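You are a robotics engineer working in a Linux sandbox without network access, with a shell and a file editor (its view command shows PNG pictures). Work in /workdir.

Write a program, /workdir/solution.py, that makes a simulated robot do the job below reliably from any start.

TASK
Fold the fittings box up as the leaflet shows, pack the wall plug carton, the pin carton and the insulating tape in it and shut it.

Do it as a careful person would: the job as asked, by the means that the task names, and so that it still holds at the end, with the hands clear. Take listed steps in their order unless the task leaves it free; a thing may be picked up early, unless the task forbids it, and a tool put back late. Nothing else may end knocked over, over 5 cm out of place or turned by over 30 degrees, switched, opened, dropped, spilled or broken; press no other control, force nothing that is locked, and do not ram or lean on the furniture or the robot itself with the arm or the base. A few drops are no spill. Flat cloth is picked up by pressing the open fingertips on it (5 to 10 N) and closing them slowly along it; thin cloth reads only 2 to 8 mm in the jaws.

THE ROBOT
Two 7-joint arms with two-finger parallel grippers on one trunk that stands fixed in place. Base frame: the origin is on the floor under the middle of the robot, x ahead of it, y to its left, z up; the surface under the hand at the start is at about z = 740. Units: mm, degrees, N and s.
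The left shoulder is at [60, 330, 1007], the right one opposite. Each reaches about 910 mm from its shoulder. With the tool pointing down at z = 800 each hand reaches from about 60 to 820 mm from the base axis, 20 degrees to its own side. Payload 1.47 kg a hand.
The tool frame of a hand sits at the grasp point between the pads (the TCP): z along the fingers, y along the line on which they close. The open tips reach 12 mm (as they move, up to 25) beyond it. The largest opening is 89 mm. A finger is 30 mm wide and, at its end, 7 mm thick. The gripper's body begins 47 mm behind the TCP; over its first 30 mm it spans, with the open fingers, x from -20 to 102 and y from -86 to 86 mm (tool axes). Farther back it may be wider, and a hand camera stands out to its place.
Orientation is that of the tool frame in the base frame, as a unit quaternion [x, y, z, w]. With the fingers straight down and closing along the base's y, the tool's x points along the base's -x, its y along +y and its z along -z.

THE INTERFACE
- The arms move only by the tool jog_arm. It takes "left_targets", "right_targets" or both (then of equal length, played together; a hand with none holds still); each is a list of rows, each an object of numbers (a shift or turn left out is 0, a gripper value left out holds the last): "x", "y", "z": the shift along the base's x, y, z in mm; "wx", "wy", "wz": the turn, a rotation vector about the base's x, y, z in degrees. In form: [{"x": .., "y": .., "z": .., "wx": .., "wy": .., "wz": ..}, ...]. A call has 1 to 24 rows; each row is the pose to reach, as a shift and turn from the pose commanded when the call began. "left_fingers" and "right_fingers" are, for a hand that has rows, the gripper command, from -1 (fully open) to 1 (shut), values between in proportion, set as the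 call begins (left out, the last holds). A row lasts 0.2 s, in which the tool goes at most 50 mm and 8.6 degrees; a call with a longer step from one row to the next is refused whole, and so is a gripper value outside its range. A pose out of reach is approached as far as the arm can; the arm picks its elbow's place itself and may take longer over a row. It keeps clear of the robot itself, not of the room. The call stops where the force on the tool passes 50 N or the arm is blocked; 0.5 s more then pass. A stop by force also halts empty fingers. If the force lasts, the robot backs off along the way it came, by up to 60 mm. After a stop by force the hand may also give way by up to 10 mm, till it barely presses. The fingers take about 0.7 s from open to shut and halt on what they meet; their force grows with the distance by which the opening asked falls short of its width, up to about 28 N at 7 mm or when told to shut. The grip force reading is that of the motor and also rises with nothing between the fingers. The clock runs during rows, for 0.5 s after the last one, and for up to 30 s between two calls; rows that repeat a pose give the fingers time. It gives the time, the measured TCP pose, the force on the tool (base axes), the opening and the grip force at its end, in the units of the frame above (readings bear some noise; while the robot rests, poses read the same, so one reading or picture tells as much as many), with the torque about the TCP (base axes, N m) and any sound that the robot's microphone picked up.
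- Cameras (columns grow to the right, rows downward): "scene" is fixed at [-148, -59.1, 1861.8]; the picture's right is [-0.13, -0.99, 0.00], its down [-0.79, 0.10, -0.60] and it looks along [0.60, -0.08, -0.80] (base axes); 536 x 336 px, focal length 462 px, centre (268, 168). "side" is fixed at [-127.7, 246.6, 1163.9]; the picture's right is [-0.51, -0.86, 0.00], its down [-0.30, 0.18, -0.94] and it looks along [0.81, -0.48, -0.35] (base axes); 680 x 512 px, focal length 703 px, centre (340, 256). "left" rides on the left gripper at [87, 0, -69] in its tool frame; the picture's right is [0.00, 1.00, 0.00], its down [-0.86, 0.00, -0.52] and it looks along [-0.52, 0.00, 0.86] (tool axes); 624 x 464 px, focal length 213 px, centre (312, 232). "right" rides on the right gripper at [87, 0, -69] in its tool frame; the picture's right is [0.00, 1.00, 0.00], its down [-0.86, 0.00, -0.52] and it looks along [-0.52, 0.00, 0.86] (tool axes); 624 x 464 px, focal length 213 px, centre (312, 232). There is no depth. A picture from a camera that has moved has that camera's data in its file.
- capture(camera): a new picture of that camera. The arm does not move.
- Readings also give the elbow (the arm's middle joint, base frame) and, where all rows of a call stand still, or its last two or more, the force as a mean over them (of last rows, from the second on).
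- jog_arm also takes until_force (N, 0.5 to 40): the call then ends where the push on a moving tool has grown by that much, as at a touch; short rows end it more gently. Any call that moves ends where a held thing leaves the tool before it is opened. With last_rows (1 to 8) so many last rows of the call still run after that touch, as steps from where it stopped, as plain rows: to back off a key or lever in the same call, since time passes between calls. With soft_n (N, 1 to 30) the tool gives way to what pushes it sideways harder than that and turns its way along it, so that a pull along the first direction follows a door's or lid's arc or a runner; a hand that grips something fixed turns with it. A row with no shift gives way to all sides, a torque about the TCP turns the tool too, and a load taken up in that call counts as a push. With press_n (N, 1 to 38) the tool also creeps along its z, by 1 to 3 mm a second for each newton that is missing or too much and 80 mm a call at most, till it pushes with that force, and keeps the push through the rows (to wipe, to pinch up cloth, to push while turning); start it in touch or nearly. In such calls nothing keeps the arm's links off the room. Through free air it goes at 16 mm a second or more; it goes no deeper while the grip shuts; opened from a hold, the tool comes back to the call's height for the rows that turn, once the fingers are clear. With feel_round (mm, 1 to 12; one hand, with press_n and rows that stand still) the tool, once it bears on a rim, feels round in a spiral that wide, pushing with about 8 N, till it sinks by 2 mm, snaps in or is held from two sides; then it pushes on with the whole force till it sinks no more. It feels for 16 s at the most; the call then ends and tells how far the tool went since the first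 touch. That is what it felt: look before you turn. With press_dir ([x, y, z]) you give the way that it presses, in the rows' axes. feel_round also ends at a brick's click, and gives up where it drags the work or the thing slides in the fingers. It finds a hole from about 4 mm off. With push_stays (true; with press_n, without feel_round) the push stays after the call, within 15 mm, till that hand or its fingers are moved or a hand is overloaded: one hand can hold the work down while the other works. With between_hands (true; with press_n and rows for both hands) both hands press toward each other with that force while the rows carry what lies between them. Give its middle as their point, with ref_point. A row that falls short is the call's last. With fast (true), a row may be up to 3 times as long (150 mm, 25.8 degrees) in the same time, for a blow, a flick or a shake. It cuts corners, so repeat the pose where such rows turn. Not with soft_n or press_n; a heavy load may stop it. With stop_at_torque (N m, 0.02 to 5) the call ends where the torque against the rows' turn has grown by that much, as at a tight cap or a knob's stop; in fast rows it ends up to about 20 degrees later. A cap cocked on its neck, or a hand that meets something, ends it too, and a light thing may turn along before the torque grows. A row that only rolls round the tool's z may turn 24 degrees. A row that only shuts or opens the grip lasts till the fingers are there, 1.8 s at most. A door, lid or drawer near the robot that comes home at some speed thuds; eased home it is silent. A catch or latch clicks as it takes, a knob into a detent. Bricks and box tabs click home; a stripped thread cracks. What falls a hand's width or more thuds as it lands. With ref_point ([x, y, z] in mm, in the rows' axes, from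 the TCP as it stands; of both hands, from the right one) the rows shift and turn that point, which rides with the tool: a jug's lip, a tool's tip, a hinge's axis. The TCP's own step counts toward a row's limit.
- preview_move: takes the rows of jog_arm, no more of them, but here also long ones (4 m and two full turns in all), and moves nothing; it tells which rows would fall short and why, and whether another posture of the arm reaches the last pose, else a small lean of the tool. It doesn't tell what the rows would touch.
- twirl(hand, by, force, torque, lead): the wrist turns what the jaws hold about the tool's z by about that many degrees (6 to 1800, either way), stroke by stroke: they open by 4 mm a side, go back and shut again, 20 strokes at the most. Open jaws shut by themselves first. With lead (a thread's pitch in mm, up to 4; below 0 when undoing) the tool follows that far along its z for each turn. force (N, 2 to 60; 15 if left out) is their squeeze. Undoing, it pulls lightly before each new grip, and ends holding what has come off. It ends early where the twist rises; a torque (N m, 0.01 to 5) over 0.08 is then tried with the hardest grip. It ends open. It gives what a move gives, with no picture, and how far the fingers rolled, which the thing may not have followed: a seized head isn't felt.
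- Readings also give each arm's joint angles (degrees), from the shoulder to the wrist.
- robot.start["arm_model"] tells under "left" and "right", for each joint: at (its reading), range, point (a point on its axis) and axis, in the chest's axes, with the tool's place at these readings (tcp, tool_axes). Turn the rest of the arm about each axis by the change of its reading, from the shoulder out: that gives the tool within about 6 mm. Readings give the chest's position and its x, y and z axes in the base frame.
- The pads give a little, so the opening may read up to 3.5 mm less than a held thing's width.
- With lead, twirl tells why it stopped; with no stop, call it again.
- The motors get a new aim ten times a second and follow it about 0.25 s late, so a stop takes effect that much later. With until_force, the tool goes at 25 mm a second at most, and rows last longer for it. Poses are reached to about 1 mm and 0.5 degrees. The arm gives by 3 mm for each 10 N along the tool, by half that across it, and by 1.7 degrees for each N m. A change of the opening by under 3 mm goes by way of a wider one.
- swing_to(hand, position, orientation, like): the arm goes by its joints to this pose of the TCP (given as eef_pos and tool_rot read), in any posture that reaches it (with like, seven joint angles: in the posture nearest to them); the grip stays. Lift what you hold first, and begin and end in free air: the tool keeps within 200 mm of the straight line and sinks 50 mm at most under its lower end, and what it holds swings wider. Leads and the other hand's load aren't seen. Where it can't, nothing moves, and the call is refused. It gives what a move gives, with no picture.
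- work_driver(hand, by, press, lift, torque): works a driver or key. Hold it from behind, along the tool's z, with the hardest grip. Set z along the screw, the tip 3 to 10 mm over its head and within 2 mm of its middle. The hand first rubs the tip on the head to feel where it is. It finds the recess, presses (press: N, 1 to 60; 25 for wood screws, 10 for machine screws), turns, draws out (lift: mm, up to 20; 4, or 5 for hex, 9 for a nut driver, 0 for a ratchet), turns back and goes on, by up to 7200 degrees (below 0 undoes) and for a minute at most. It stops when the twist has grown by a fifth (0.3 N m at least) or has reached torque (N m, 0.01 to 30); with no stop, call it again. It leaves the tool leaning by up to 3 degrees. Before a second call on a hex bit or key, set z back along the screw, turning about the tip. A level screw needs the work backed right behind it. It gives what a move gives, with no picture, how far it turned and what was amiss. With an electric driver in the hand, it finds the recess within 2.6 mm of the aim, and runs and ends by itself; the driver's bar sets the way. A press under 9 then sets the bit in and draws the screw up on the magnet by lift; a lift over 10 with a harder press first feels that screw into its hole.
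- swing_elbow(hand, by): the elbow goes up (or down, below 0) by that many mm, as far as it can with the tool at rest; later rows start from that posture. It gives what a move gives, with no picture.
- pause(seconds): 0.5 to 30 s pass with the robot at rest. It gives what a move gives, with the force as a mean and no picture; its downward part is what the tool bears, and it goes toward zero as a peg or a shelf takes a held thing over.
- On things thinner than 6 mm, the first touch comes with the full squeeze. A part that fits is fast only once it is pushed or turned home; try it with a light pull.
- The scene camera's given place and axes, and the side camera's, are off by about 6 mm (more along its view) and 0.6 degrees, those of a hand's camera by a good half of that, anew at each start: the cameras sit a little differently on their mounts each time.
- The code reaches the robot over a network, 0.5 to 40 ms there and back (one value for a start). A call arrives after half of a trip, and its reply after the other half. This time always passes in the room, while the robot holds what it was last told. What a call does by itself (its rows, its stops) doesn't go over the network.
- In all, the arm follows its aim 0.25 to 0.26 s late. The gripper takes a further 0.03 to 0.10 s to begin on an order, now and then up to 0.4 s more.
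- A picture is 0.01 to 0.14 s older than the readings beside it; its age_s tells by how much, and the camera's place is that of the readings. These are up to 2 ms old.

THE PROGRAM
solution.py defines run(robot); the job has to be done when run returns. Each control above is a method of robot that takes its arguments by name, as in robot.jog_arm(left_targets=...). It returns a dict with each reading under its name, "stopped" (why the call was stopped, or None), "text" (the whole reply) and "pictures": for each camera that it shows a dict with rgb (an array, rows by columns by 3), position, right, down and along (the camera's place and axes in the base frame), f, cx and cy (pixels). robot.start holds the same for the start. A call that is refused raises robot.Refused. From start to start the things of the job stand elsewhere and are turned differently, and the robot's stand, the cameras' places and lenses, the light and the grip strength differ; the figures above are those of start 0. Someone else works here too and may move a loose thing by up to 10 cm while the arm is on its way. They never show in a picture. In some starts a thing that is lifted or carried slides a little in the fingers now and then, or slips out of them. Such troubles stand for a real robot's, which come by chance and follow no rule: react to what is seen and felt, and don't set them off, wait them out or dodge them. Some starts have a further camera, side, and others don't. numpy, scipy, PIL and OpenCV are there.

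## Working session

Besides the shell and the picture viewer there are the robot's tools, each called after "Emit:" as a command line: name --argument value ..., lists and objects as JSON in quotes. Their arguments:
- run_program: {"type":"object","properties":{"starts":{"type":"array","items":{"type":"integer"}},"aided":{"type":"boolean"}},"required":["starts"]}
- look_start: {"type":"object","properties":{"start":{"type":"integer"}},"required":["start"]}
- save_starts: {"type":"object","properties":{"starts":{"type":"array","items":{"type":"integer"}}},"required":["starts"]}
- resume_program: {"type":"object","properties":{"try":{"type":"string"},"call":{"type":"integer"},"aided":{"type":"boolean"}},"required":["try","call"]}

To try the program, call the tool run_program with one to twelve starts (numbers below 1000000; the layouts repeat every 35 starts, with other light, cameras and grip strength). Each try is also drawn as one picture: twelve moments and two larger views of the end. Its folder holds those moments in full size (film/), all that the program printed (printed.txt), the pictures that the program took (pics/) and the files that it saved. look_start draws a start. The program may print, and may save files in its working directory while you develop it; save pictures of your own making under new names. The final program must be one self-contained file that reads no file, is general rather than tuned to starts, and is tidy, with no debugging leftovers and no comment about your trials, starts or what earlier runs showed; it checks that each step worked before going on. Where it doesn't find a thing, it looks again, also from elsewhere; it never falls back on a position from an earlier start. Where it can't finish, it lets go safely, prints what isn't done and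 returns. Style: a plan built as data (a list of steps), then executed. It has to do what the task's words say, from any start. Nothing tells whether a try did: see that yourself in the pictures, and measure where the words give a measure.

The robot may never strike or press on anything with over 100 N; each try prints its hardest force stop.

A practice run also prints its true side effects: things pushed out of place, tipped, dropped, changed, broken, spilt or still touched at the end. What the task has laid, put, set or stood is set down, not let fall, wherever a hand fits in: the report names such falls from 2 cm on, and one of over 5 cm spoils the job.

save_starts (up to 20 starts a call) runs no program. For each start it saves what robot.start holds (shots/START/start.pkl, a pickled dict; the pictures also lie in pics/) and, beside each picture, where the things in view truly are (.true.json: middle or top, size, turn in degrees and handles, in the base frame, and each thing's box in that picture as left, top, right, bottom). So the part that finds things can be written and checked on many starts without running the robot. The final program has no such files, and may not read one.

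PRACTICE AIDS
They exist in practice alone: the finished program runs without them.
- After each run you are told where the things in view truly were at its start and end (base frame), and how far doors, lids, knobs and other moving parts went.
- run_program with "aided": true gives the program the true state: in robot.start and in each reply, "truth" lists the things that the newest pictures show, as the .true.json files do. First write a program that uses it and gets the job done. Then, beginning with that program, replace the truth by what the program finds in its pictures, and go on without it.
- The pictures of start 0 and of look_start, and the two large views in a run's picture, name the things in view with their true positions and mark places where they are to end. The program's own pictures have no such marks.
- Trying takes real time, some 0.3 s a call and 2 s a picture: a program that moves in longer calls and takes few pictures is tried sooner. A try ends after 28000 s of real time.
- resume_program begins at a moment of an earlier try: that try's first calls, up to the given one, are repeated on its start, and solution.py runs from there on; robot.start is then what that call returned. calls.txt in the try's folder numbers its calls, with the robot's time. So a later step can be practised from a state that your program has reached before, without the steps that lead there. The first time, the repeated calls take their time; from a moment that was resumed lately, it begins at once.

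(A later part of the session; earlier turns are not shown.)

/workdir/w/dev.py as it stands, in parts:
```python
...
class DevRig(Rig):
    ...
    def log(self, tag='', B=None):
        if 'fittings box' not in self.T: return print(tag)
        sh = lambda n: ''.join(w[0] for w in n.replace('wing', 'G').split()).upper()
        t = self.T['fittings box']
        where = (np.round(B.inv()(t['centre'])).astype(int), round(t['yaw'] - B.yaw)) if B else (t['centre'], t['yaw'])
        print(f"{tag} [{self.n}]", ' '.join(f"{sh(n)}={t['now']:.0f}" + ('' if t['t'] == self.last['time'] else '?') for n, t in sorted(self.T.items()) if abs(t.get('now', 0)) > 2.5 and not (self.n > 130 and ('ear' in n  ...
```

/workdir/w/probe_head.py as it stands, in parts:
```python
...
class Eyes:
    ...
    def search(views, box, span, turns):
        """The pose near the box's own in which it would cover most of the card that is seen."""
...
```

```bash
cd /workdir; sed -n 310,650p w/p4.py
```

```text
    def survey(self):
        """Finds the blank, the table and the things, and from several views how the cameras sit."""
        views = [self.eyes.view(hand, self.rig.robot.start['pictures'][hand]) for hand in HANDS]
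        self.box = self.eyes.blank(views)
        if self.box:
            self.note_room(views)
        self.rest('left')
        for attempt in range(3):
            for hand in ('right', 'left'):
                spot = self.box.pose(0, 40, 0) if self.box else vec(550, -250 * SIDE[hand], TOP)
                views += [self.look_from(hand, self.lookout(hand, spot, *how)) for how in ((-65, 310), (65, 240))]
                self.rest(hand)
            self.box = self.eyes.blank(views[-2:]) or self.eyes.blank(views[-4:])
            if self.box:
                self.box, found = self.eyes.fit(views[-4:] if attempt else views, self.box, {'others': 0.3}, calibrate=True)
                if min(self.eyes.fit([view], self.box, {'others': 0.3}, fixed=True)[1] for view in views[-4:]) > 0.5:
                    break
        else:
            raise Failed('the blank is not to be found')
        self.box = Box(self.box.pose)
        self.note_room(views)
        for name, thing in THINGS.items():
            pose = self.eyes.thing(views, thing, TOP, self.on_table)
            if pose:
                self.things[name] = pose
            else:
                self.find(name)
        self.rest(*HANDS)

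    # ---- choosing places

    def easiest(self, places, ways):
        """Of the best few (penalty, place) options, the place at which the arms get through some (hand, way) pairs best."""
        return cheapest(best_few(places, 60), lambda place, _: (self.rig.ease(hand, [place * pose for pose in way]) for hand, way in ways))[1]

    def choose_places(self):
        """Where to fold the back wall, the left ears and the side walls, and where to pack and shut the box.
        At a table beside the robot, the box is turned for the left hand to pass the leaflet."""
        front, sideways = self.table.inv()(self.rig.solids['leaflet'][0].p)[1], self.table.yaw > -30

        def round_about(wanted):
            for x, y, yaw in itertools.product(range(-45, 46, 15), range(-90, 91, 15), range(-8, 9, 4)):
                place = shifted(wanted, x, y, yaw)
                t, d = self.table.inv()(place([(u, v, 0) for u in (-80, 80) for v in (-50, 55)]))[:, :2].T
                if t.min() > (0 if sideways else 20) and d.min() > (-40 if sideways else -15) and d.max() < front - 130:
                    yield (x ** 2 + (y / 2) ** 2 + (5 * yaw) ** 2) / 35 + max(0, -d.min() - 35 * sideways), place

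        def hindrance(place):
            rooms = [room_between(HANDS_SWEEP[::3], THINGS[name].solid(place.inv() * spot)) for name, spot in self.things.items()]
            return 10 * np.sum(np.array(rooms) < 14) + max(0, self.table.inv()(place(-250, 145, 0))[1] - front + 90) / 4

        handy = flat(*(np.interp(self.table.yaw, (-90, -45, 0), values) for values in HANDY), TOP)
        options = [(cost + hindrance(place), place) for cost, place in round_about(handy)]
        self.earing = self.folding = self.closing = self.easiest(options, FOLDING if sideways else FOLDING + LEFT_EARS)
        if sideways:
            self.earing = self.easiest(round_about(TURNED[0]), LEFT_EARS)
            self.closing = TURNED[1]
        gates = GATE * (-1, 1, 1) if sideways else np.vstack([GATE, GATE * (-1, 1, 1)])
        self.closing = self.easiest([(cost + self.overboard(place(gates)), place) for cost, place in round_about(self.closing)], CLOSING)
        edges = [self.table * flat(t, 0, 0) for t in range(220, 461, 20)]
        self.edge = min(edges, key=lambda edge: gap(edge, self.box.pose)[0] / 8
                        + self.rig.ease('right', self.edge_way(edge * flat(0, OVERHANG, 0), edge)))

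    def edge_way(self, blank, edge):
        """All that the right hand does from coming up to the blank until it holds the front wall upright."""
        there, _, back = edge_ways(edge)
        return floor_way(blank) + there[1::2] + back[1:] + front_way(blank, self.earing)[::2]

    # ---- moving things

    def room_for(self, balls, name, tray=None):
        """The least gap between some balls and what stands on the table, one thing aside."""
        solids = [solid for key, solid in (self.rig.solids | (tray_solids(tray) if tray else self.rig.card)).items() if key != 'table']
        solids += [THINGS[key].solid(place) for key, place in self.things.items() if key != name]
        return min(room_between(balls, solid) for solid in solids)

    def grasps(self, name, place, leans, tray=None):
        """Some (penalty, carry) options for taking a thing with a hand that is tilted and turned as given."""
        thing = THINGS[name]
        bearings = range(0, 360, 45) if thing.round else (0, 180) if tray else (0, 90, 180, 270)
        for hand, bearing, (tilt, skew) in itertools.product(HANDS, bearings, leans):
            width = thing.size[1] if bearing % 180 == 0 else thing.size[0]
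            grasp = flat(0, 0, bearing + skew) * tip((-tilt / 7, 0, 6 + 10 * abs(cos_sin(tilt)[1])), lean(180, tilt, 0), width)
            stretch = self.rig.arm[hand].stretch(place * grasp)
            if stretch < 680:
                squeeze = max(0, 6 - self.room_for(hand_balls([place * grasp], min(width + 24, WIDE)), name, tray))
                cost = max(tilt, 0) / 4 + 1.5 * abs(skew) + (width - thing.size[1]) / 3 + max(0, stretch - 600) / 2 + 12 * squeeze
                yield cost, Carry(name, hand, grasp, width)

    def packing(self, name, start, tray, limit):
        """The penalty and the best choice for taking a thing from above and bringing it into the tray."""
        u, v = tray.inv()(start.p)[:2]
        options = []
        for (cost, carry), side in itertools.product(self.grasps(name, start, UPRIGHT, tray), (-1, 1)):
            first, last = carry.way([start, carry.slot(tray)])
            outward = [bearing_of(pose.p - self.rig.arm[carry.hand].shoulder) for pose in (first, last)]
            least = wrapped(last.yaw - first.yaw)
            for turn in (least - 360, least, least + 360):
                roll = wrapped(first.yaw - outward[0]) + turn + outward[0] - outward[1]
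                if abs(turn) < 260 and abs(roll) < 215:
                    options += [(cost + abs(turn) / 15 + 10 * (side != SIDE[carry.hand]) + k, (carry, side, turn, spot))
                                for k, spot in enumerate(((u, v), (255 * side, v), (255 * side, 60)))]

        def further(choice, _):
            carry, side = choice[:2]
            route = carry.route_to(tray, start, *choice[1:])
            steps = along(route, 40, 20)
            yield self.overboard([place.p for place in steps])
            yield 6 * max(0, 10 - self.room_for(hand_balls(carry.way(steps), carry.width), name, tray))
            yield self.rig.ease(carry.hand, carry.whole_way([start] + route + carry.route_into(tray, side)))

        return cheapest(options, further, limit)

    def free_spots(self, carry, busy):
        """Some (penalty, route) options for setting a thing down where it is clear of some balls, the nearest first."""
        name, thing, start, arm = carry.name, THINGS[carry.name], self.things[carry.name], self.rig.arm[carry.hand]
        spots = self.table(grid(np.arange(45, 646, 20), np.arange(45, 566, 20), [0]).reshape(-1, 3))
        spots = spots[cKDTree(busy[:, :2]).query(spots[:, :2])[0] > thing.size[1] / 2 + 12]
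        for spot, turn in itertools.product(sorted(spots, key=lambda spot: np.linalg.norm(spot - start.p)), (0, -50, 50, -100, 100)):
            swung = bearing_of(spot - arm.shoulder) - bearing_of(start.p - arm.shoulder)
            end = flat(*spot[:2], start.yaw + swung + turn, TOP)
            if not 330 < arm.stretch(end * carry.grasp) < 635:
                continue
            corners = np.c_[end(thing.corners), np.full(len(thing.corners), 5)]
            room = self.room_for(np.vstack([hand_balls(carry.way([end]), carry.width + 24), corners]), name)
            if room > 8 and room_between(busy, thing.solid(end)) > 13:
                route = [mix(start, end, t) + 35 * Z for t in (0.2, 0.4, 0.6, 0.8, 1)] + [end]
                if self.room_for(hand_balls(carry.way(route), carry.width), name) > 8:
                    brink = max(0, 70 - self.table.inv()(spot)[:2].min())
                    yield np.linalg.norm(spot - start.p) / 25 + abs(turn) / 15 + max(0, 30 - room) / 2 + brink / 3, route

    def parking(self, name, busy, dislike, limit):
        """The best carry and route that move a thing clear of some balls, to where it is easy to pack from."""
        start, options = self.things[name], []
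        for tilt in (0, 25, 42, 55, 66):
            grasps = best_few(self.grasps(name, start, [(tilt, skew) for skew in (0, -15, 15, -30, 30)]), 6)
            for cost, carry in best_few([(cost + self.rig.ease(carry.hand, carry.whole_way([start])) / 2, carry) for cost, carry in grasps], 2):
                for extra, route in itertools.islice(self.free_spots(carry, busy), 120 if cost < limit else 0):
                    awkward = min([REFETCH] + [grasp[0] for grasp in self.grasps(name, route[-1], UPRIGHT, self.closing)])
                    options.append((cost + extra + awkward + dislike(route[-1]), (carry, route, awkward)))

        def further(choice, margin):
            carry, route, awkward = choice
            yield self.rig.ease(carry.hand, carry.whole_way([start] + route[-2:]))
            yield self.packing(name, route[-1], self.closing, min(margin + awkward, REFETCH))[0] - awkward

        choice = cheapest(best_few(options, 60), further, limit)[1]
        return choice and choice[:2]

    def has(self, carry):
        """Whether a hand holds its thing. If not, it draws back and the thing is looked for."""
        rig, hand = self.rig, carry.hand
        if abs(rig.width(hand) - carry.width) < 6:
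            return True
        self.things[carry.name] = flat(*rig.at(hand).p[:2], 0, TOP)
        rig.let_go(hand, min(rig.width(hand) + 8, WIDE))
        rig.go(hand, raised(rig.aimed[hand], TOP + 240))
        self.find(carry.name)
        return False

    def take(self, carry, route):
        """Grips a thing by its middle after a last look at it, in a posture that suits its route. Says whether that worked."""
        rig, hand, thing, known = self.rig, carry.hand, THINGS[carry.name], self.things[carry.name]
        wide = min(carry.width + 24, WIDE)
        self.rest(OTHER[hand])
        rig.enter(hand, carry.whole_way([known] + route))
        for again in (True, False):
            above, hover = carry.approach(known)
            rig.go(hand, hover, wide)
            seen = self.eyes.thing(self.views_from([hand], 0), thing, TOP, self.on_table) or known
            turn = 0 if thing.round else wrapped(2 * (seen.yaw - known.yaw)) / 2
            self.things[carry.name] = seen = flat(*seen.p[:2], known.yaw + turn, TOP)
            if gap(seen, known)[0] > 25 or abs(turn) > 25:
                rig.go(hand, above)
                return False
            rig.go(hand, seen * carry.grasp + 35 * Z)
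            if not rig.move({hand: seen * carry.grasp}, step=8, until_force=8):
                rig.grip(hand, 0)
            if not self.has(carry):
                return False
            shift = self.eyes.view(hand).shift_of(thing, seen, carry.lengthways(seen))
            if abs(shift) < 8 or not again:
                return True
            known = seen + shift * carry.lengthways(seen)
            rig.let_go(hand, wide)
            rig.go(hand, rig.aimed[hand] + 35 * Z)

    def bring(self, carry, route):
        """Carries a thing through some poses of its own. Says whether it is still held."""
        way = carry.way(route)
        stopped = self.rig.move({carry.hand: [raised(self.rig.aimed[carry.hand], way[0].p[2])] + way}, step=30)
        if not self.has(carry):
            return False
        if stopped:
            raise Failed(stopped)
        return True

    def set_down(self, carry, place, play):
        """Lowers a thing till it touches, and lets go if that is at its place. Says whether it was."""
        rig, hand, goal = self.rig, carry.hand, place * carry.grasp
        above = rig.aimed[hand]
        rig.move({hand: goal + -8 * Z}, step=8, until_force=3)
        there = rig.at(hand).p[2] < goal.p[2] + 13
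        if there:
            rig.let_go(hand, min(rig.width(hand) + play, WIDE))
            self.things[carry.name] = place
        rig.go(hand, raised(above, goal.p[2] + 50), step=25)
        return there

    def park(self, carry, route):
        """Moves a thing along a route on the table; if its end is taken, it goes back and all things are looked for anew."""
        if not self.take(carry, route):
            return
        home = self.things[carry.name]
        for way in (route, route[-2::-1] + [home + 35 * Z, home]):
            if not self.bring(carry, way[:-1]):
                return
            if self.set_down(carry, way[-1], 20):
                break
        else:
            raise Failed(f'the {carry.name} cannot be set down')
        self.rig.go(carry.hand, carry.approach(way[-1])[0])
        if way is not route:
            for name in list(self.things):
                self.find(name)

    def make_room(self, for_folding):
        """Puts aside what lies on the blank or in its way to the edge; later, what is in the way of the folding."""
        goal = self.edge * flat(0, OVERHANG, 0)
        busy = card_balls([self.box.pose, goal], {})
        later = np.vstack([lowest(card_balls([goal, self.earing, self.folding, self.closing], {'back': 70}), TOP)]
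                          + [np.c_[place(HANDS_SWEEP[:, :3]), HANDS_SWEEP[:, 3]] for place in {self.earing, self.folding}])
        if for_folding:
            busy = np.vstack([busy, later])
        for _ in range(9):
            names = [name for name, place in self.things.items() if room_between(busy, THINGS[name].solid(place)) < 10]
            if not names:
                return
            for name in sorted(names, key=lambda name: -self.table.inv()(self.things[name].p)[1]):
                choice = self.parking(name, busy, lambda place: 40 * (room_between(later, THINGS[name].solid(place)) < 12), 450)
                if choice:
                    self.park(*choice)
                    break
            else:
                raise Failed(f'there is no room to put the {name} aside')
        raise Failed('things stay in the way')

    # ---- folding the tray

    def overhangs(self):
        """Whether the blank lies so that a finger can go under its floor, clear of the table's edge."""
        off = self.edge.inv() * self.box.pose
        return abs(off.p[0]) < 35 and abs(off.yaw) < 10 and -33 < off([(25, -33, 0), (55, -33, 0)])[:, 1].max() < -8

    def slide_to_edge(self):
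        """Presses on the blank and slides it till its front hangs over the table's edge. The card lags behind the fingers."""
        rig, goal = self.rig, self.edge * flat(0, OVERHANG - 5, 0)
        hand = self.nearer(self.box.pose.p)
        within_reach = rig.arm[hand].within_reach

        def way(grip):
            return [within_reach(pose) for pose in (self.on_box(grip) + 230 * Z, self.on_box(grip), goal * grip)]

        self.rest(OTHER[hand])
        grips = [tip((0, 70, 0), lean(0, 0, bearing), WIDE) for bearing in (-90, 0, 90, 180)]
        grip = min(grips, key=lambda grip: rig.ease(hand, way(grip)))
        rig.enter(hand, way(grip))
        rig.grip(hand, WIDE)
        self.see([hand], others=0.5)
        for gain in (1.1, 1.25, 1.25, 1.25, 1.5, 1.5, 1.5, 1.5, 1.5):
            if self.overhangs():
                return
            start = self.box.pose
            end = mix(start, goal, gain + 4 / max(*gap(start, goal), 4))
            press = start.inv() * within_reach(start * grip)
            rig.go(hand, start * press + 14 * Z)
            if not rig.move({hand: [start * press + -3 * Z] * 2}, step=7):
                rig.move({hand: end * press + -3 * Z}, step=25)
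            rig.go(hand, [rig.aimed[hand] + 33 * Z, within_reach(goal * grip + 230 * Z)])
            self.see([hand], others=0.5)
        raise Failed('the blank does not slide')

    def holds_card(self, hand, thickness=2):
        return 0.45 * thickness < self.rig.width(hand) < thickness + 3.5

    def pinch(self, hand, thickness=2):
        for _ in range(2):
            self.rig.grip(hand, 0)
            if self.holds_card(hand, thickness):
                return
        raise Failed(f'the {hand} hand missed the card')

    def pinch_floor(self):
        way = floor_way(self.box.pose)
        self.rig.go('right', way[2], step=15)
        self.rig.go('right', way[2] + 4 * Z, 12)
        self.rig.go('right', way[3], step=15)
        self.pinch('right')

    def grip_floor(self):
        """The right hand pinches the floor and the front wall together, while the left one watches."""
        rig = self.rig
        for _ in range(3):
            self.rest('right')
            rig.enter('left', [self.lookout('left', self.box.pose(-80, 40, 0), distance=350, tilt=30)])
            rig.grip('left', 0)
            rig.enter('right', self.edge_way(self.box.pose, self.edge))
            rig.grip('right', 26)
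            self.see(['left'], others=0.5)
            if self.overhangs():
                rig.go('right', floor_way(self.box.pose)[1])
                self.pinch_floor()
                return
            self.slide_to_edge()
        raise Failed('the blank does not stay at the edge')

    def fold_back_wall(self):
        """Bends the back wall far past upright against the table's edge, so that it stays up."""
        rig, place = self.rig, self.edge * flat(0, OVERHANG, 0)
        there, push, back = edge_ways(self.edge)
        for again in (True, False):
            try:
                rig.go('right', there, step=25)
                for pose in push:
                    rig.go('right', pose, step=8)
                    if np.linalg.norm(rig.force('right')) > 10:
                        break
                rig.wait(5)
            finally:
                rig.move({'right': push[0]}, step=10)
                rig.go('right', back, step=15)
            rig.grip('right', 12)
            rig.go('right', place * under_card(FLOOR_GRIP) + 4 * Z, step=15)
            rig.go('right', [place * under_card(grip) for grip in (FLOOR_GRIP, FRONT_GRIP)], 26, step=15)
            self.box = self.eyes.fullest(self.eyes.view('left'), Box(place), [{'back': angle} for angle in range(4, 101, 8)])[1]
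            if self.see(['left'], back=10)['back'] > 64:
                return
            if again:
                self.pinch_floor()
        raise Failed('the back wall does not stay up')
```

```bash
cd /workdir; tail -22 runs/073_start2041/full.txt | cut -c1-230; sed -n '/^32[6-9]\|^33[0-9]/p' runs/073_start2041/calls.txt | cut -c1-200; ls runs/073_start2041/ runs/073_start2041/pics | tail -60 | tr '\n' ' '
```

```text
320 jog_arm 575 BW=86 FW=87? LLG=95 RLG=95 | [ 1 -2  1] -0 tilt 0 l: [540. -77. 785.] F[-0. -1.  0.] w0.0 [ 13  45  14 101  81  52 130] r: [ 529. -106.  923.] F[-0. -0.  1.] w16.1 [ 34  17 -26 110  50  72  57]
321 jog_arm 576 BW=86 FW=87? LLG=95 RLG=95 TF=3 | [ 2 -1  1] -0 tilt 0 l: [540. -77. 785.] F[-0. -0.  0.] w0.0 [ 13  45  14 101  81  52 130] r: [ 529. -106.  922.] F[-0.  0.  0.] w1.9 [ 34  18 -26 110  50  72  57]
322 jog_arm 580 BW=86 FW=87? LLG=95 RLG=95 TF=107 | [1 0 1] -0 tilt 0 l: [540. -77. 785.] F[-0.  1.  0.] w0.0 [ 13  45  14 102  81  52 130] r: [ 497. -116.  878.] F[-1.  1.  2.] w1.9 [ 27  32 -24 147 131 109 -89]
323 pause 584 BW=86 FW=87? LLG=95 RLG=95 TF=108 | [1 0 1] -0 tilt 0 l: [540. -77. 785.] F[ 0.  0. -0.] w0.0 [ 13  45  14 101  81  52 130] r: [ 497. -116.  878.] F[-0. -1.  3.] w1.9 [ 26  32 -24 147 131 109 -89]
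324 jog_arm 587 BW=86 FW=87? LLG=94 RLG=95 TF=65 | [-1  0  1] 1 tilt 0 l: [540. -77. 785.] F[-0. -0.  0.] w0.0 [ 13  45  14 101  81  52 130] r: [ 500. -114.  904.] F[-0.  1.  1.] w1.9 [ 35   1 -25 146 113  52 -39]
325 jog_arm 588 BW=86 FW=87? LLG=94 RLG=95 TF=62 | [0 0 1] -0 tilt 0 l: [540. -77. 785.] F[-0. -0.  0.] w0.0 [ 13  45  14 101  81  52 130] r: [ 500. -114.  904.] F[0. 0. 0.] w19.9 [ 35   1 -25 146 113  52 -39]
326 jog_arm 590 BW=86 FW=87? LLG=94 RLG=95 TF=62 | [0 0 1] -0 tilt 0 l: [540. -77. 785.] F[-0. -0.  0.] w0.0 [ 13  45  14 101  81  52 130] r: [ 450. -167.  984.] F[-1.  0.  0.] w19.9 [ 31 -26 -26 157  91  42 -21]
327 swing_to 593 BW=86 FW=87? LLG=94 RLG=95 TF=62 | [0 0 1] -0 tilt 0 l: [540. -77. 785.] F[ 1. -1.  1.] w0.0 [ 13  45  14 101  81  52 130] r: [ 524. -102.  992.] F[-1. -0.  0.] w19.9 [-89 -24 104 102  24  73  81]
328 jog_arm 594 BW=86 FW=87? LLG=94 RLG=95 TF=62 | [0 0 1] -0 tilt 0 l: [540. -77. 785.] F[ 0.  0. -0.] w0.0 [ 13  45  14 101  81  52 130] r: [ 524. -102.  992.] F[-0. -0. -0.] w36.0 [-89 -24 104 102  24  73  81]
329 jog_arm 595 BW=86 FW=87? LLG=94 RLG=95 TF=62 | [0 0 1] -0 tilt 0 l: [540. -77. 785.] F[ 0. -0.  1.] w0.0 [ 13  45  14 101  81  52 130] r: [ 524. -102.  951.] F[-1.  1. -1.] w36.0 [-91 -27 106 106  28  68  79]
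330 jog_arm 601 BW=92 FW=87 LLG=94 L=60 RLG=95 TF=120 | [0 2 1] -0 tilt 0 l: [540. -77. 785.] F[-0.  0. -0.] w0.0 [ 13  45  14 101  81  52 130] r: [ 448. -126.  834.] F[-1. -0.  2.] w36.8 [-57 -12  94 152  38   5  75]
331 jog_arm 601 BW=92 FW=87 LLG=94 L=66 RLG=95 TF=118 | [0 4 1] -0 tilt 0 l: [541. -77. 785.] F[1. 1. 0.] w0.0 [ 13  45  14 101  81  52 130] r: [ 448. -126.  828.] F[-2. -1.  2.] w36.8 [-63 -11 100 153  38   2  75]
332 jog_arm 604 BW=91 FW=87 LLG=94 L=81 RLG=95 TF=102 | [0 3 1] -0 tilt 0 l: [540. -77. 785.] F[-1. -0. -0.] w0.0 [ 13  45  14 101  81  52 130] r: [ 454. -124.  827.] F[-1. -2. 20.] w38.3 [-91 -28 114 124  32  56  77]
333 pause 608 BW=91 FW=87 LLG=94 L=81 RLG=95 TF=102 | [0 3 1] -0 tilt 0 l: [540. -77. 785.] F[-0.  0. -0.] w0.0 [ 13  45  14 101  81  52 130] r: [ 454. -124.  828.] F[ 0. -0. 21.] w36.8 [-91 -28 114 124  32  57  77]
334 jog_arm 609 BW=91 FW=87 LLG=94 L=80 RLG=95 TF=97 | [ 0 -1  1] -0 tilt 0 l: [540. -78. 785.] F[ 0. -1. -0.] w0.0 [ 13  45  14 101  81  52 130] r: [ 451. -126.  841.] F[-1.  1.  0.] w35.8 [-89 -26 112 124  29  58  79]
335 pause 610 BW=91 FW=87 LLG=94 L=80 RLG=95 TF=97 | [ 0 -1  1] -0 tilt 0 l: [540. -77. 785.] F[ 0. -0.  0.] w0.0 [ 13  45  14 101  81  52 130] r: [ 451. -125.  841.] F[-0.  0. -0.] w35.8 [-89 -26 112 124  29  58  79]
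336 jog_arm 612 BW=91 FW=87? LLG=94 L=80 RLG=95 TF=97 | [ 0 -1  1] -0 tilt 0 l: [540. -77. 785.] F[ 0. -0. -0.] w0.0 [ 13  45  14 101  81  52 130] r: [ 450. -124.  898.] F[-0. -1.  0.] w35.8 [-80 -20 103 121  22  65  83]
337 jog_arm 613 BW=91 FW=87? LLG=94 L=80 RLG=95 TF=97? | [ 0 -1  1] -0 tilt 0 l: [540. -77. 785.] F[-1. -1.  1.] w0.0 [ 13  45  14 101  81  52 130] r: [ 523. -101.  992.] F[-0.  0.  0.] w35.8 [-90 -23 106 102  23  73  82]
338 pause 614 BW=91 FW=87? LLG=94 L=80 RLG=95 TF=97? | [ 0 -1  1] -0 tilt 0 l: [540. -77. 785.] F[-0.  0.  0.] w0.0 [ 13  45  14 101  81  52 130] r: [ 524. -100.  992.] F[0. 0. 0.] w35.8 [-90 -23 106 102  23  73  82]
340 jog_arm 617 BW=91 FW=87? LLG=94 L=80 RLG=95 TF=97 | [ 0 -2  1] -0 tilt 0 l: [493. 108. 875.] F[ 0. -0.  0.] w0.0 [ -2  19   6 125  70  70 129] r: [ 524. -100.  992.] F[ 0.  0. -1.] w35.8 [-90 -23 106 102  23  73  82]
341 swing_to 621 BW=91 FW=87? LLG=94 L=80 RLG=95 TF=97 | [ 0 -2  1] -0 tilt 0 l: [ 390.  410. 1030.] F[ 1.  0. -1.] w0.0 [-10 -27  -3 132  -1  75 -12] r: [ 524. -101.  992.] F[-0. -1.  0.] w35.8 [-90 -23 106 102  23  73  82]
342 swing_to 624 BW=91 FW=87 LLG=94 L=80 RLG=95 TF=97 | [ 0 -2  1] -0 tilt 0 l: [ 390.  410. 1030.] F[-0. -0. -0.] w0.0 [-10 -27  -3 132  -1  75 -12] r: [ 390. -409. 1030.] F[-0.  0. -0.] w35.8 [ -8 -27  -4 132  -2  75 -11]
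326 590.0 s jog_arm
327 593.4 s swing_to
328 594.3 s jog_arm
329 595.2 s jog_arm
330 600.6 s jog_arm
331 601.3 s jog_arm
332 603.7 s jog_arm
333 608.2 s pause
334 609.4 s jog_arm
335 610.4 s pause
336 611.9 s jog_arm
337 613.3 s jog_arm
338 614.3 s pause
339 614.4 s capture
167_right.json 167_right.png 172_left.json 172_left.png 173_right.json 173_right.png 203_left.json 203_left.png 204_right.json 204_right.png 230_left.json 230_left.png 231_right.json 231_right.png 238_left.json 238_left.png 242_left.json 242_left.png 245_left.json 245_left.png 254_left.json 254_left.png 261_right.json 261_right.png 265_right.json 265_right.png 277_right.json 277_right.png 281_right.json 281_right.png 284_right.json 284_right.png 293_right.json 293_right.png 299_right.json 299_right.png 303_right.json 303_right.png 308_right.json 308_right.png 316_right.json 316_right.png 324_left.json 324_left.png 325_right.json 325_right.png 333_left.json 333_left.png 334_right.json 334_right.png 344_left.json 344_left.png 345_right.json 345_right.png 353_left.json 353_left.png 354_right.json 354_right.png 380_right.json 380_right.png 
```

View /workdir/runs/073_start2041/film.png

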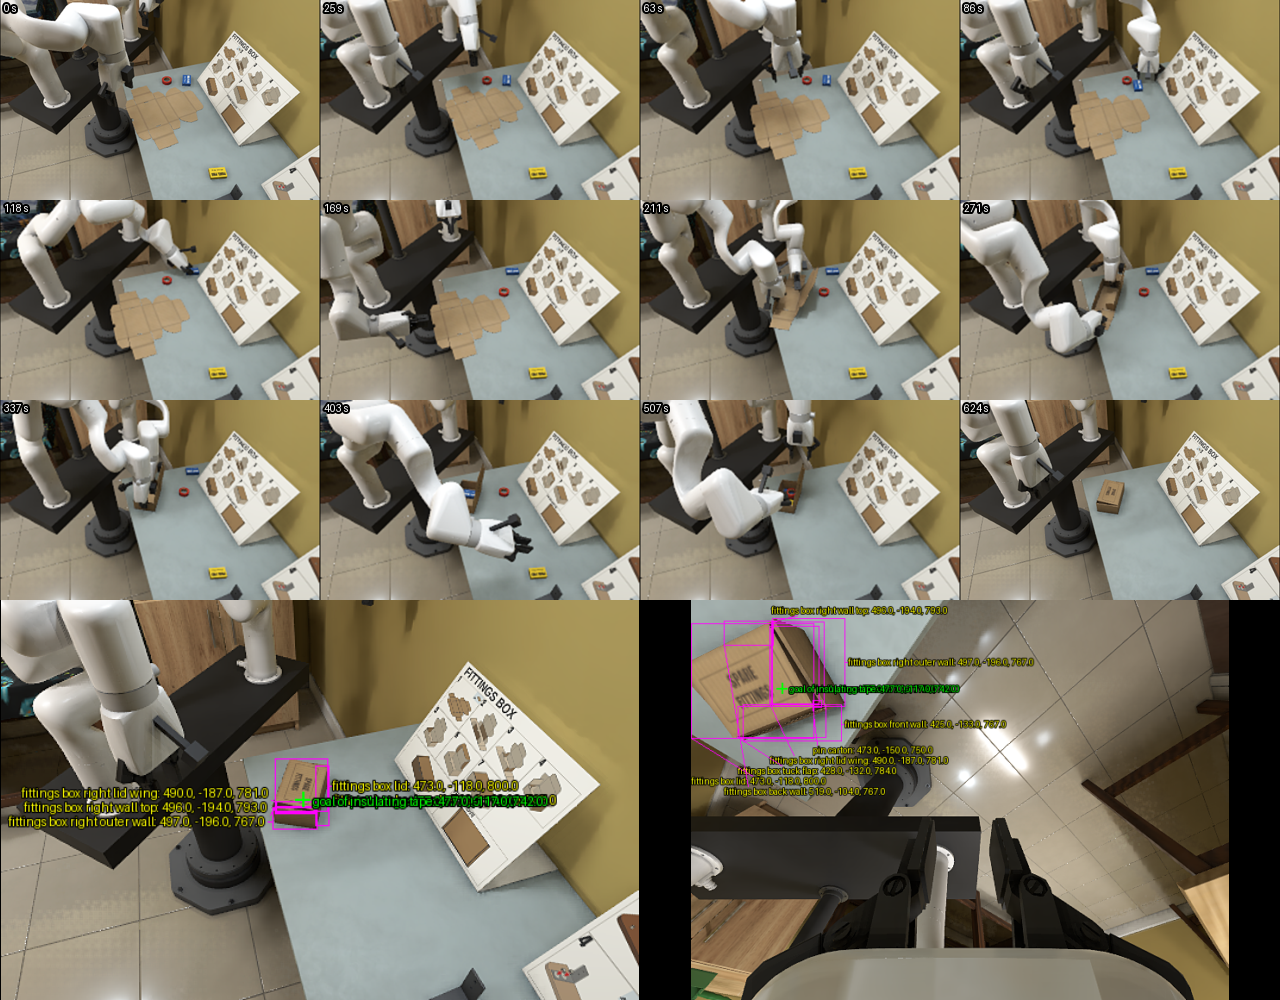

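```bash
cd /workdir; cat w/p2.py
```

```text
# ---------------------------------------------------------------- arms

class Arm:
    """One arm's kinematics, for many postures (rows of joint angles) at a time."""

    HAND = np.array([(*WRIST, 55), (0, 0, -190, 45), (0, 0, -140, 48), (0, -24, -105, 32), (0, 24, -105, 32),
                     (0, -24, -75, 30), (0, 24, -75, 30), (93, 0, -84, 28), (0, 0, 0, 20)], float)
    RADII = np.r_[[78] * 4, [48] * 4, 70, HAND[:, 3]]
    LINKS = 11          # so many of the balls belong to the arm and wrist, the rest to the hand

    def __init__(self, model, chest):
        self.zero, self.limits = np.radians(model['at']), np.radians(model['range'])
        self.points, self.axes = chest(model['point']), np.array([chest.R @ unit(a) for a in model['axis']])
        self.tool = chest * Pose(model['tcp'], np.array(model['tool_axes']).T)
        self.shoulder = self.points[1]
        self.cross = [np.cross(np.eye(3), a) for a in self.axes]

    def chain(self, q):
        R, t = np.tile(np.eye(3), (len(q), 1, 1)), np.zeros((len(q), 3))
        points, axes = [], []
        for i, K in enumerate(self.cross):
            points.append(R @ self.points[i] + t)
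            axes.append(R @ self.axes[i])
            d = (q[:, i] - self.zero[i])[:, None, None]
            R = R @ (np.eye(3) + np.sin(d) * K + (1 - np.cos(d)) * (K @ K))
            t = points[-1] - R @ self.points[i]
        return R @ self.tool.p + t, R @ self.tool.R, np.stack(points, 1), np.stack(axes, 1)

    def follow(self, q, goal, rounds=4, stride=0.25):
        """The least joint motion toward a pose, as the robot makes it, and the miss in mm."""
        for k in range(rounds + 1):
            p, R, points, axes = self.chain(q)
            miss = np.c_[(goal.p - p) / 200, Rotation.from_matrix(goal.R @ R.transpose(0, 2, 1)).as_rotvec()]
            if k == rounds:
                return q, 200 * np.linalg.norm(miss, axis=1)
            Jt = np.concatenate([np.cross(axes, p[:, None] - points) / 200, axes], 2)
            dq = (Jt @ np.linalg.solve(Jt.transpose(0, 2, 1) @ Jt + 0.001 * np.eye(6), miss[..., None]))[..., 0]
            q = q + dq * np.minimum(1, stride / (np.abs(dq).max(1, keepdims=True) + 1e-9))

    def postures(self, pose):
        """A spread of postures that reach a pose."""
        bearing = bearing_of(pose(WRIST) - self.shoulder) * self.axes[0, 2]
        seeds = [(bearing - 0.8 * swing, lift, swing, 115, fore, bend, roll) for swing in range(-100, 101, 25)
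                 for lift in (-25, 35) for fore, bend in ((0, 70), (90, 50), (-90, 50), (0, -50)) for roll in (-90, 90)]
        q, miss = self.follow(np.radians(seeds), pose, 30, 0.4)
        q = (q + math.pi) % math.tau - math.pi
        q = q[(miss < 1) & (self.leeway(q) > 4)]
        return q[np.unique(np.round(q / 0.25), axis=0, return_index=True)[1]]

    @staticmethod
    def fingers(width):
        """Balls (middle and radius, in the tool's axes) round the fingers and their links."""
        y, z = width / 2, reach_of(width)
        knuckle, bend = vec(y + 9, z - 46), vec(*(np.interp(width, (0, WIDE), r) for r in ((48, 82), (-36, -68))))
        balls = [(x, y + 5, z - back, 11) for x in (-8, 8) for back in (7, 20, 33)]
        balls += [(x, *(knuckle + (bend - knuckle) * t), 13) for x in (-7, 7) for t in (0, 0.25, 0.5, 0.75, 1)]
        return np.vstack([balls, balls * vec(1, -1, 1, 1)])

    def stretch(self, pose):
        return np.linalg.norm(pose(WRIST) - self.shoulder)

    def within_reach(self, pose):
        """A pose, drawn level toward the shoulder if the arm would be nearly straight there."""
        out = pose(WRIST) - self.shoulder
        excess = np.linalg.norm(out[:2]) - math.sqrt(670 ** 2 - out[2] ** 2)
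        return pose + -max(excess, 0) * unit(out * (1, 1, 0))

    def leeway(self, q):
        return np.degrees(np.minimum(q - self.limits[:, 0], self.limits[:, 1] - q)).min(1)

    def balls(self, q):
        """The middles of the balls that stand for the arm and the hand."""
        p, R, points, axes = self.chain(q)
        shoulder, elbow, wrist = points[:, 1], points[:, 3], points[:, 5]
        forearm = axes[:, 4] * np.sign(np.sum(axes[:, 4] * (wrist - elbow), 1, keepdims=True))
        links = [shoulder + (elbow - shoulder) * t for t in (0, 0.33, 0.66, 1)] + [wrist - forearm * d for d in (270, 200, 135, 70, 0)]
        return np.concatenate([np.stack(links, 1), p[:, None] + self.HAND[:, :3] @ R.transpose(0, 2, 1)], 1)


class Rig:
    """The robot's two arms: moves by absolute poses, and postures chosen for the work ahead."""

    def __init__(self, robot):
        self.robot, self.last = robot, robot.start
        chest = Pose(robot.start['chest position'], np.array(robot.start['chest axes']).T)
        self.arm = {h: Arm(robot.start['arm_model'][h], chest) for h in HANDS}
        self.aimed = {h: self.at(h) for h in HANDS}
        self.solids = {}        # name: (pose, low corner, high corner) of what the arms must clear
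        self.card = {}          # the same for the box, which they may pass more closely
        self.clicks = 0

    def call(self, control, **arguments):
        reply = getattr(self.robot, control)(**arguments)
        if 'time' in reply:
            self.last = reply
            self.clicks += 'click' in reply['text']
        return reply

    def at(self, hand):
        return Pose(self.last[hand + '_eef_pos'], Rotation.from_quat(self.last[hand + '_tool_rot']).as_matrix())

    def joints(self, hand):
        return np.radians([self.last[hand + '_joint angles']])

    def force(self, hand):
        return np.array(self.last.get(hand + '_mean force', self.last[hand + '_ft_force']))

    def width(self, hand):
        return self.last[hand + '_gripper_width']

    def picture(self, camera):
        return self.call('capture', camera=camera)['pictures'][camera]

    def bulk(self):
        """Balls (middle and radius) round all of both arms, fingers included."""
        balls = []
        for hand, arm in self.arm.items():
            fingers = arm.fingers(self.width(hand))
            balls += [np.c_[arm.balls(self.joints(hand))[0], arm.RADII + 6][:-1], np.c_[self.at(hand)(fingers[:, :3]), fingers[:, 3]]]
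        return np.vstack(balls)

    def wait(self, seconds):
        self.call('pause', seconds=seconds)

    def lags(self, hand):
        return max(gap(self.at(hand), self.aimed[hand])) > 6 + np.linalg.norm(self.force(hand))

    def move(self, ways, widths=None, step=40.0, turn=8.0, **options):
        """Takes the hands through their poses together. Returns why it was stopped, if it was."""
        ways = {h: [way] if isinstance(way, Pose) else list(way) for h, way in ways.items()}
        goals = [{h: way[min(i, len(way) - 1)] for h, way in ways.items()} for i in range(max(map(len, ways.values())))]
        options.update({h + '_fingers': float(np.clip(1 - 2 * w / WIDE, -1, 1)) for h, w in (widths or {}).items()})
        for _ in range(40):
            rows, before = [], self.aimed
            for goal in goals:
                n = max(steps_between(before[h], goal[h], step, turn) for h in ways)
                rows += [{h: mix(before[h], goal[h], k / n) for h in ways} for k in range(1, n + 1)]
                before = goal
            rows, goals = rows[:24], rows[24:]
            for h in ways:
                shifts = (np.r_[row[h].p - self.aimed[h].p, np.degrees(turn_between(self.aimed[h], row[h]))] for row in rows)
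                options[h + '_targets'] = [dict(zip(('x', 'y', 'z', 'wx', 'wy', 'wz'), map(float, s))) for s in shifts]
            held = {h: self.width(h) for h in ways if not widths}
            stopped = self.call('jog_arm', **options)['stopped']
            if stopped:
                self.wait(0.5)
                self.aimed.update({h: self.at(h) for h in ways})
                if 'left the tool' not in stopped or any(self.width(h) < width - 15 for h, width in held.items()):
                    return stopped
                off = [sum(far + 3 * angle for far, angle in (gap(self.aimed[h], row[h]) for h in ways)) for row in rows]
                goals = rows[min(int(np.argmin(off)) + 1, len(rows) - 1):] + goals
                continue
            self.aimed.update(rows[-1])
            if any(map(self.lags, ways)):
                self.wait(1)
            for h in filter(self.lags, ways):
                self.aimed[h] = self.at(h)
                return f'the {h} arm fell short'
            if not goals:
                return None
        return 'stopped again and again'

    def both(self, ways, widths=None, **options):
        stopped = self.move(ways, widths, **options)
        if stopped:
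            raise Failed(stopped)

    def go(self, hand, way, width=None, **options):
        self.both({hand: way}, None if width is None else {hand: width}, **options)

    def grip(self, hand, width):
        self.go(hand, self.aimed[hand], width)

    def let_go(self, hand, width):
        self.move({hand: self.aimed[hand]}, {hand: width})
        self.aimed[hand] = self.at(hand)

    def crowding(self, hand, q, beside=None, whole=False):
        """A penalty for each posture whose links (or hand too) come near the room or the other arm."""
        arm, other = self.arm[hand], self.arm[OTHER[hand]]
        n = None if whole else arm.LINKS
        balls, radii = arm.balls(q)[:, :n], arm.RADII[:n]
        theirs = other.balls(self.joints(OTHER[hand]) if beside is None else beside[None])[0]
        room = (np.linalg.norm(balls[:, :, None] - theirs, axis=3) - other.RADII).min(2)
        for solids, allowance in ((self.solids, 0), (self.card, 15)):
            for pose, low, high in solids.values():
                room = np.minimum(room, box_distance(pose.inv()(balls), low, high) + allowance)
        room[:, 7:] = np.minimum(room[:, 7:], box_distance(balls[:, 7:] - arm.shoulder, vec(-50, -50, -300), vec(50, 50, 50)))
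        return np.maximum(0, 50 - (room - radii).min(1)) ** 2 / 25

    def rate(self, hand, q, way, beside=None):
        """How badly each posture would fare along a way, and the posture in which it would end."""
        arm = self.arm[hand]
        worst = np.zeros((4, len(q)))
        askew = 12 * np.abs(q[:, 1] * np.sin(q[:, 2])) + 8 * (np.abs(q[:, 2]) > 2) + 20 * np.maximum(0, -0.6 - q[:, 1] * np.cos(q[:, 2]))
        askew += 70 * (q[:, 5] < -0.4)
        for a, b in zip(way, way[1:] + way[-1:]):
            n = steps_between(a, b, 48, 8)
            far, angle = gap(a, b)
            for k in range(1, n + 1):
                before, (q, miss) = q, arm.follow(q, mix(a, b, k / n), 3)
                speed = np.degrees(np.abs(q - before)).max(1) * 8 / max(angle / n, far / n / 6, 2)
                worst = np.maximum(worst, [30 * np.maximum(0, miss - 1.5), np.maximum(0, 22 - arm.leeway(q)) ** 2 / 8,
                                           np.maximum(0, speed - 14) ** 2 / 15, self.crowding(hand, q, beside)])
        return worst.sum(0) + askew + 40 * (q[:, 5] < -0.4), q

    def ease(self, hand, way, beside=None):
        """How badly the best posture would fare along a way; `beside` is a posture of the other arm."""
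        q = self.arm[hand].postures(way[0])
        return min(self.rate(hand, q, way, beside)[0].min(), 500) if len(q) else 500

    def ranked_postures(self, hand, way, partner):
        """The best postures in which to begin a way, and their penalties, the swing into them included."""
        arm, now = self.arm[hand], self.joints(hand)
        q = np.vstack([arm.postures(way[0]), arm.follow(now, way[0], 20)[0]])
        floor = min(self.at(hand).p[2], way[0].p[2]) - 25
        swing = np.zeros(len(q))
        for t in np.linspace(0.1, 0.9, 9):
            between = now + (q - now) * t
            p = arm.chain(between)[0]
            astray = np.linalg.norm(p - mix(self.at(hand), way[0], t).p, axis=1)
            swing = np.maximum(swing, self.crowding(hand, between, whole=True) + np.maximum(0, floor - p[:, 2]) + np.maximum(0, astray - 130))
        cost, ends = self.rate(hand, q, way)
        cost += swing + 2 * np.abs(q - now).max(1)
        best = np.argsort(cost)[:8]
        cost = cost[best] + [sum(self.ease(OTHER[hand], theirs, ends[i]) for theirs in partner) / max(len(partner), 1) for i in best]
        return q[best[np.argsort(cost)]], np.sort(cost)

    def enter(self, hand, way, partner=()):
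        """Swings the arm through free air to the first pose of a way, in a posture that suits all of it
        and leaves room for the ways that the other arm is to go next."""
        postures, costs = self.ranked_postures(hand, way, partner)
        for q, cost in zip(postures, costs):
            if cost > min(costs[0] + 60, 400):
                break
            try:
                stopped = self.call('swing_to', hand=hand, position=way[0].p.tolist(), like=np.degrees(q).tolist(),
                                    orientation=Rotation.from_matrix(way[0].R).as_quat().tolist())['stopped']
            except self.robot.Refused:
                continue
            self.aimed[hand] = self.at(hand) if stopped else way[0]
            if stopped:
                raise Failed(stopped)
            return
        raise Failed(f'the {hand} arm finds no way to its work')
```

```bash
cd /workdir; cat > w/t30.py <<'E'
import glob,re,sys
for d in sorted(glob.glob('runs/0[4-9]*')):
    try: L=open(d+'/log.txt').read().split('\n'); F=open(d+'/full.txt').read().split('\n')
    except: continue
    m=[l for l in L if l.startswith('== 21 shut')]
    if not m: continue
    n=int(re.search(r'\[(\d+)\]',m[0]).group(1))
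    rows=[f for f in F if f and int(f.split()[0])>n][:9]
    out=[]
    for f in rows:
        l=re.search(r' L=(\d+)',f); t=re.search(r'TF=(\d+)',f); fr=re.search(r'r: .*F\[(.*?)\]',f)
        if l and int(l.group(1))>20 and len(out)<5: out.append(f"{l.group(1)}/{t and t.group(1)}({[int(float(x)) for x in fr.group(1).split()][2]})")
    e=[l for l in L if l.startswith('END') or l.startswith('FAILED')]
    sd=[re.search(r'insu \[.*',l).group(0) for l in L if 'set_down' in l and 'insu' in l][-1:]
    print(d[5:], ' '.join(out), '|', e and re.sub(r'.*( L=\S+).*(TF=\S+).*',r'\1 \2',e[0])[:30], sd)
E
python3 w/t30.py
```

```text
046_start3 66/122(2) 70/117(28) 71/117(27) 66/72(3) 67/71(1) |  L=52 TF=56? []
046_start5 66/122(3) 70/117(26) 70/117(26) 57/71(0) 58/71(1) |  L=53 TF=54? []
048_start5 61/118(2) 67/115(2) 91/88(4) 91/88(3) 91/88(0) |  L=91 TF=88 ['insu [-1.2 -0.5] 0 z28 t0']
049_start0 60/120(2) 66/118(2) 91/88(4) 91/88(3) 91/88(0) |  L=91 TF=88 ['insu [-1.  -1.6] 0 z28 t0']
049_start26 61/115(2) 66/113(2) 91/88(3) 91/88(3) 91/88(-1) |  L=91 TF=88 ['insu [0.7 0.7] 0 z28 t0']
049_start8 61/119(2) 67/117(2) 91/88(3) 91/88(4) 91/88(1) |  L=91 TF=88 ['insu [-1.1 -0.8] 0 z28 t0']
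050_start17 61/120(2) 66/118(2) 91/88(3) 91/88(3) 91/88(0) |  L=91? TF=88? ['insu [0.8 0.8] 0 z28 t0']
050_start37 62/116(2) 66/116(2) 91/88(4) 91/88(3) 91/88(0) |  L=91? TF=88? ['insu [-0.9  0.7] 0 z28 t0']
050_start42 61/118(3) 67/116(1) 91/88(3) 91/88(4) 91/88(1) |  L=91 TF=88 ['insu [ 1.2 -0.1] 0 z28 t0']
050_start56 61/116(1) 66/117(2) 91/88(2) 91/88(3) 91/88(0) |  L=91? TF=88? ['insu [-0.6 -0.5] 0 z28 t0']
050_start60 62/116(1) 68/114(2) 91/88(3) 91/88(3) 91/88(0) |  L=91 TF=88 ['insu [-2.1 -0.7] 0 z28 t0']
051_start65 62/114(2) 67/114(3) 91/88(4) 91/88(3) 91/88(0) |  L=91 TF=88? ['insu [0.1 0.3] 0 z28 t0']
052_start71 61/119(2) 66/116(3) 91/88(3) 91/88(3) 91/88(0) |  L=91 TF=88 ['insu [-1.9  0.1] 0 z28 t0']
052_start73 63/116(2) 68/115(2) 91/88(4) 91/88(4) 91/88(-1) |  L=91? TF=88? ['insu [-3.8  0.6] 0 z28 t0']
052_start75 60/119(2) 66/117(3) 91/88(4) 91/88(5) 91/88(0) |  L=91 TF=88 ['insu [-0.8 -0.9] 0 z28 t0']
052_start76 59/122(3) 64/120(2) 91/88(3) 91/88(3) 91/88(0) |  L=91 TF=88 ['insu [0.7 0.3] 0 z28 t0']
053_start109 60/123(1) 66/121(2) 91/88(2) 91/88(3) 91/88(0) |  L=91 TF=88 ['insu [-0.3  0.7] 0 z28 t0']
053_start114 60/120(3) 67/117(2) 91/88(3) 91/88(3) 91/88(0) |  L=91 TF=88 ['insu [-2.4 -0.7] 0 z28 t0']
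053_start81 62/118(2) 66/116(3) 91/88(2) 91/88(3) 91/88(0) |  L=91 TF=88 ['insu [ 0.9 -0.6] 0 z28 t0']
053_start82 66/114(3) 70/114(3) 91/88(3) 91/88(3) 91/88(0) |  L=91 TF=88 ['insu [-1.7 -0.4] 0 z28 t0']
053_start84 61/118(2) 66/116(2) 91/88(3) 91/88(3) 91/88(0) |  L=91 TF=88 ['insu [1.5 0.7] 0 z28 t0']
055_start1000 62/117(2) 66/118(1) 91/88(2) 91/88(3) 91/88(0) |  L=91? TF=88? ['insu [-0.3 -0.2] 0 z28 t0']
055_start1016 60/122(2) 66/120(2) 91/88(3) 91/88(3) 91/88(1) |  L=91 TF=88 ['insu [-0.9 -0.5] 0 z28 t0']
055_start80 61/117(2) 67/114(2) 91/88(3) 91/88(4) 91/88(0) |  L=91 TF=88 ['insu [0.  0.3] 0 z28 t0']
055_start85 59/122(2) 66/119(3) 91/88(4) 91/88(3) 91/88(-1) |  L=91 TF=88 ['insu [-2.3 -1.6] 0 z28 t0']
055_start88 61/119(2) 67/117(2) 91/88(4) 91/88(4) 91/88(-1) |  L=91 TF=88 ['insu [-0.3 -0.2] 0 z28 t0']
056_start92 58/123(3) 65/122(3) 91/88(3) 91/88(3) 91/88(0) |  L=91 TF=88 ['insu [0.5 0.2] 0 z28 t0']
056_start93 60/119(2) 65/118(3) 91/88(3) 91/88(3) 91/88(0) |  L=91 TF=88 ['insu [-0.7  0.1] 0 z28 t0']
056_start94 61/116(2) 68/113(4) 91/88(4) 91/88(3) 91/88(0) |  L=91 TF=88 ['insu [-1.5 -1.1] 0 z28 t0']
056_start97 62/116(4) 68/115(3) 91/88(4) 91/88(3) 91/88(-1) |  L=91 TF=88 ['insu [-2.6 -0.9] 0 z28 t0']
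056_start98 59/121(2) 66/121(1) 91/88(4) 91/88(4) 91/88(0) |  L=91 TF=88 ['insu [-1.7  0.6] 0 z28 t0']
057_start102 61/118(1) 66/116(3) 91/88(1) 91/88(3) 91/88(0) |  L=91 TF=88 ['insu [ 0.6 -1.4] 0 z28 t0']
057_start103 60/123(2) 66/121(1) 91/88(4) 91/88(4) 91/88(-1) |  L=91 TF=88 ['insu [ 0.7 -0.3] 0 z28 t0']
057_start104 61/119(4) 68/118(4) 91/88(4) 91/88(3) 91/88(-1) |  L=91 TF=88 ['insu [0.3 0.8] 0 z28 t0']
057_start121 61/117(2) 68/115(2) 91/88(3) 91/88(3) 91/88(0) |  L=91 TF=88 ['insu [-0.2  0.2] 0 z28 t0']
057_start124 60/122(3) 65/120(3) 91/88(3) 91/88(4) 91/88(0) |  L=91 TF=88 ['insu [1.6 0.7] 0 z28 t0']
060_start101 62/116(1) 65/117(3) 91/88(3) 91/88(3) 91/88(-1) |  L=91? TF=88? ['insu [ 0.7 -0.3] 0 z28 t0']
060_start13 51/120(1) 51/120(2) |  L=51 TF=120 ['insu [-1.   0.5] 0 z28 t0']
060_start48 54/118(2) 54/118(2) 54/118(2) |  L=54 TF=118 ['insu [-1.   1.8] 0 z28 t0']
060_start99 63/114(2) 67/113(3) 91/88(2) 91/88(3) 91/88(0) |  L=91 TF=88 ['insu [-2.3  1.1] 0 z28 t0']
061_start13 52/119(2) 51/119(2) |  L=51 TF=119 []
062_start118 65/110(3) 70/110(2) 94/86(5) 94/86(4) 93/86(0) |  L=93 TF=86 ['insu [-1.7  0.4] 0 z28 t0']
062_start153 61/117(1) 66/115(2) 91/88(2) 91/88(3) 91/88(0) |  L=91 TF=88 ['insu [-0.2  0.7] 0 z28 t0']
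062_start83 61/118(3) 66/117(2) 91/88(4) 91/88(3) 91/88(1) |  L=91 TF=88 ['insu [-0.9  0.2] 0 z28 t0']
073_start1998 62/118(2) 66/119(2) 91/88(4) 91/88(4) 91/88(-1) |  L=91? TF=88? ['insu [0.1 0.1] 0 z28 t0']
073_start2004 61/116(2) 67/114(3) 91/88(3) 91/88(3) 91/88(-1) |  L=91 TF=88 ['insu [-0.5 -2. ] 0 z28 t0']
073_start2041 60/120(2) 66/118(2) 81/102(20) 81/102(21) 80/97(0) |  L=80 TF=97 ['insu [-1.5  1. ] 0 z28 t0']
073_start2042 61/117(2) 67/115(3) 91/88(3) 91/88(3) 91/88(0) |  L=91 TF=88 ['insu [0.7 0.4] 0 z28 t0']
073_start2044 61/119(3) 67/117(1) 91/88(4) 91/88(4) 91/88(0) |  L=91 TF=88 ['insu [1.4 0.1] 0 z28 t0']
073_start2045 61/119(1) 67/118(2) 91/88(4) 91/88(4) 91/88(-1) |  L=91 TF=88 ['insu [0.5 0.2] 0 z28 t0']
073_start2047 62/116(2) 66/116(3) 91/88(4) 91/88(3) 91/88(-1) |  L=91? TF=88? ['insu [-2.6 -1. ] 0 z28 t0']
```

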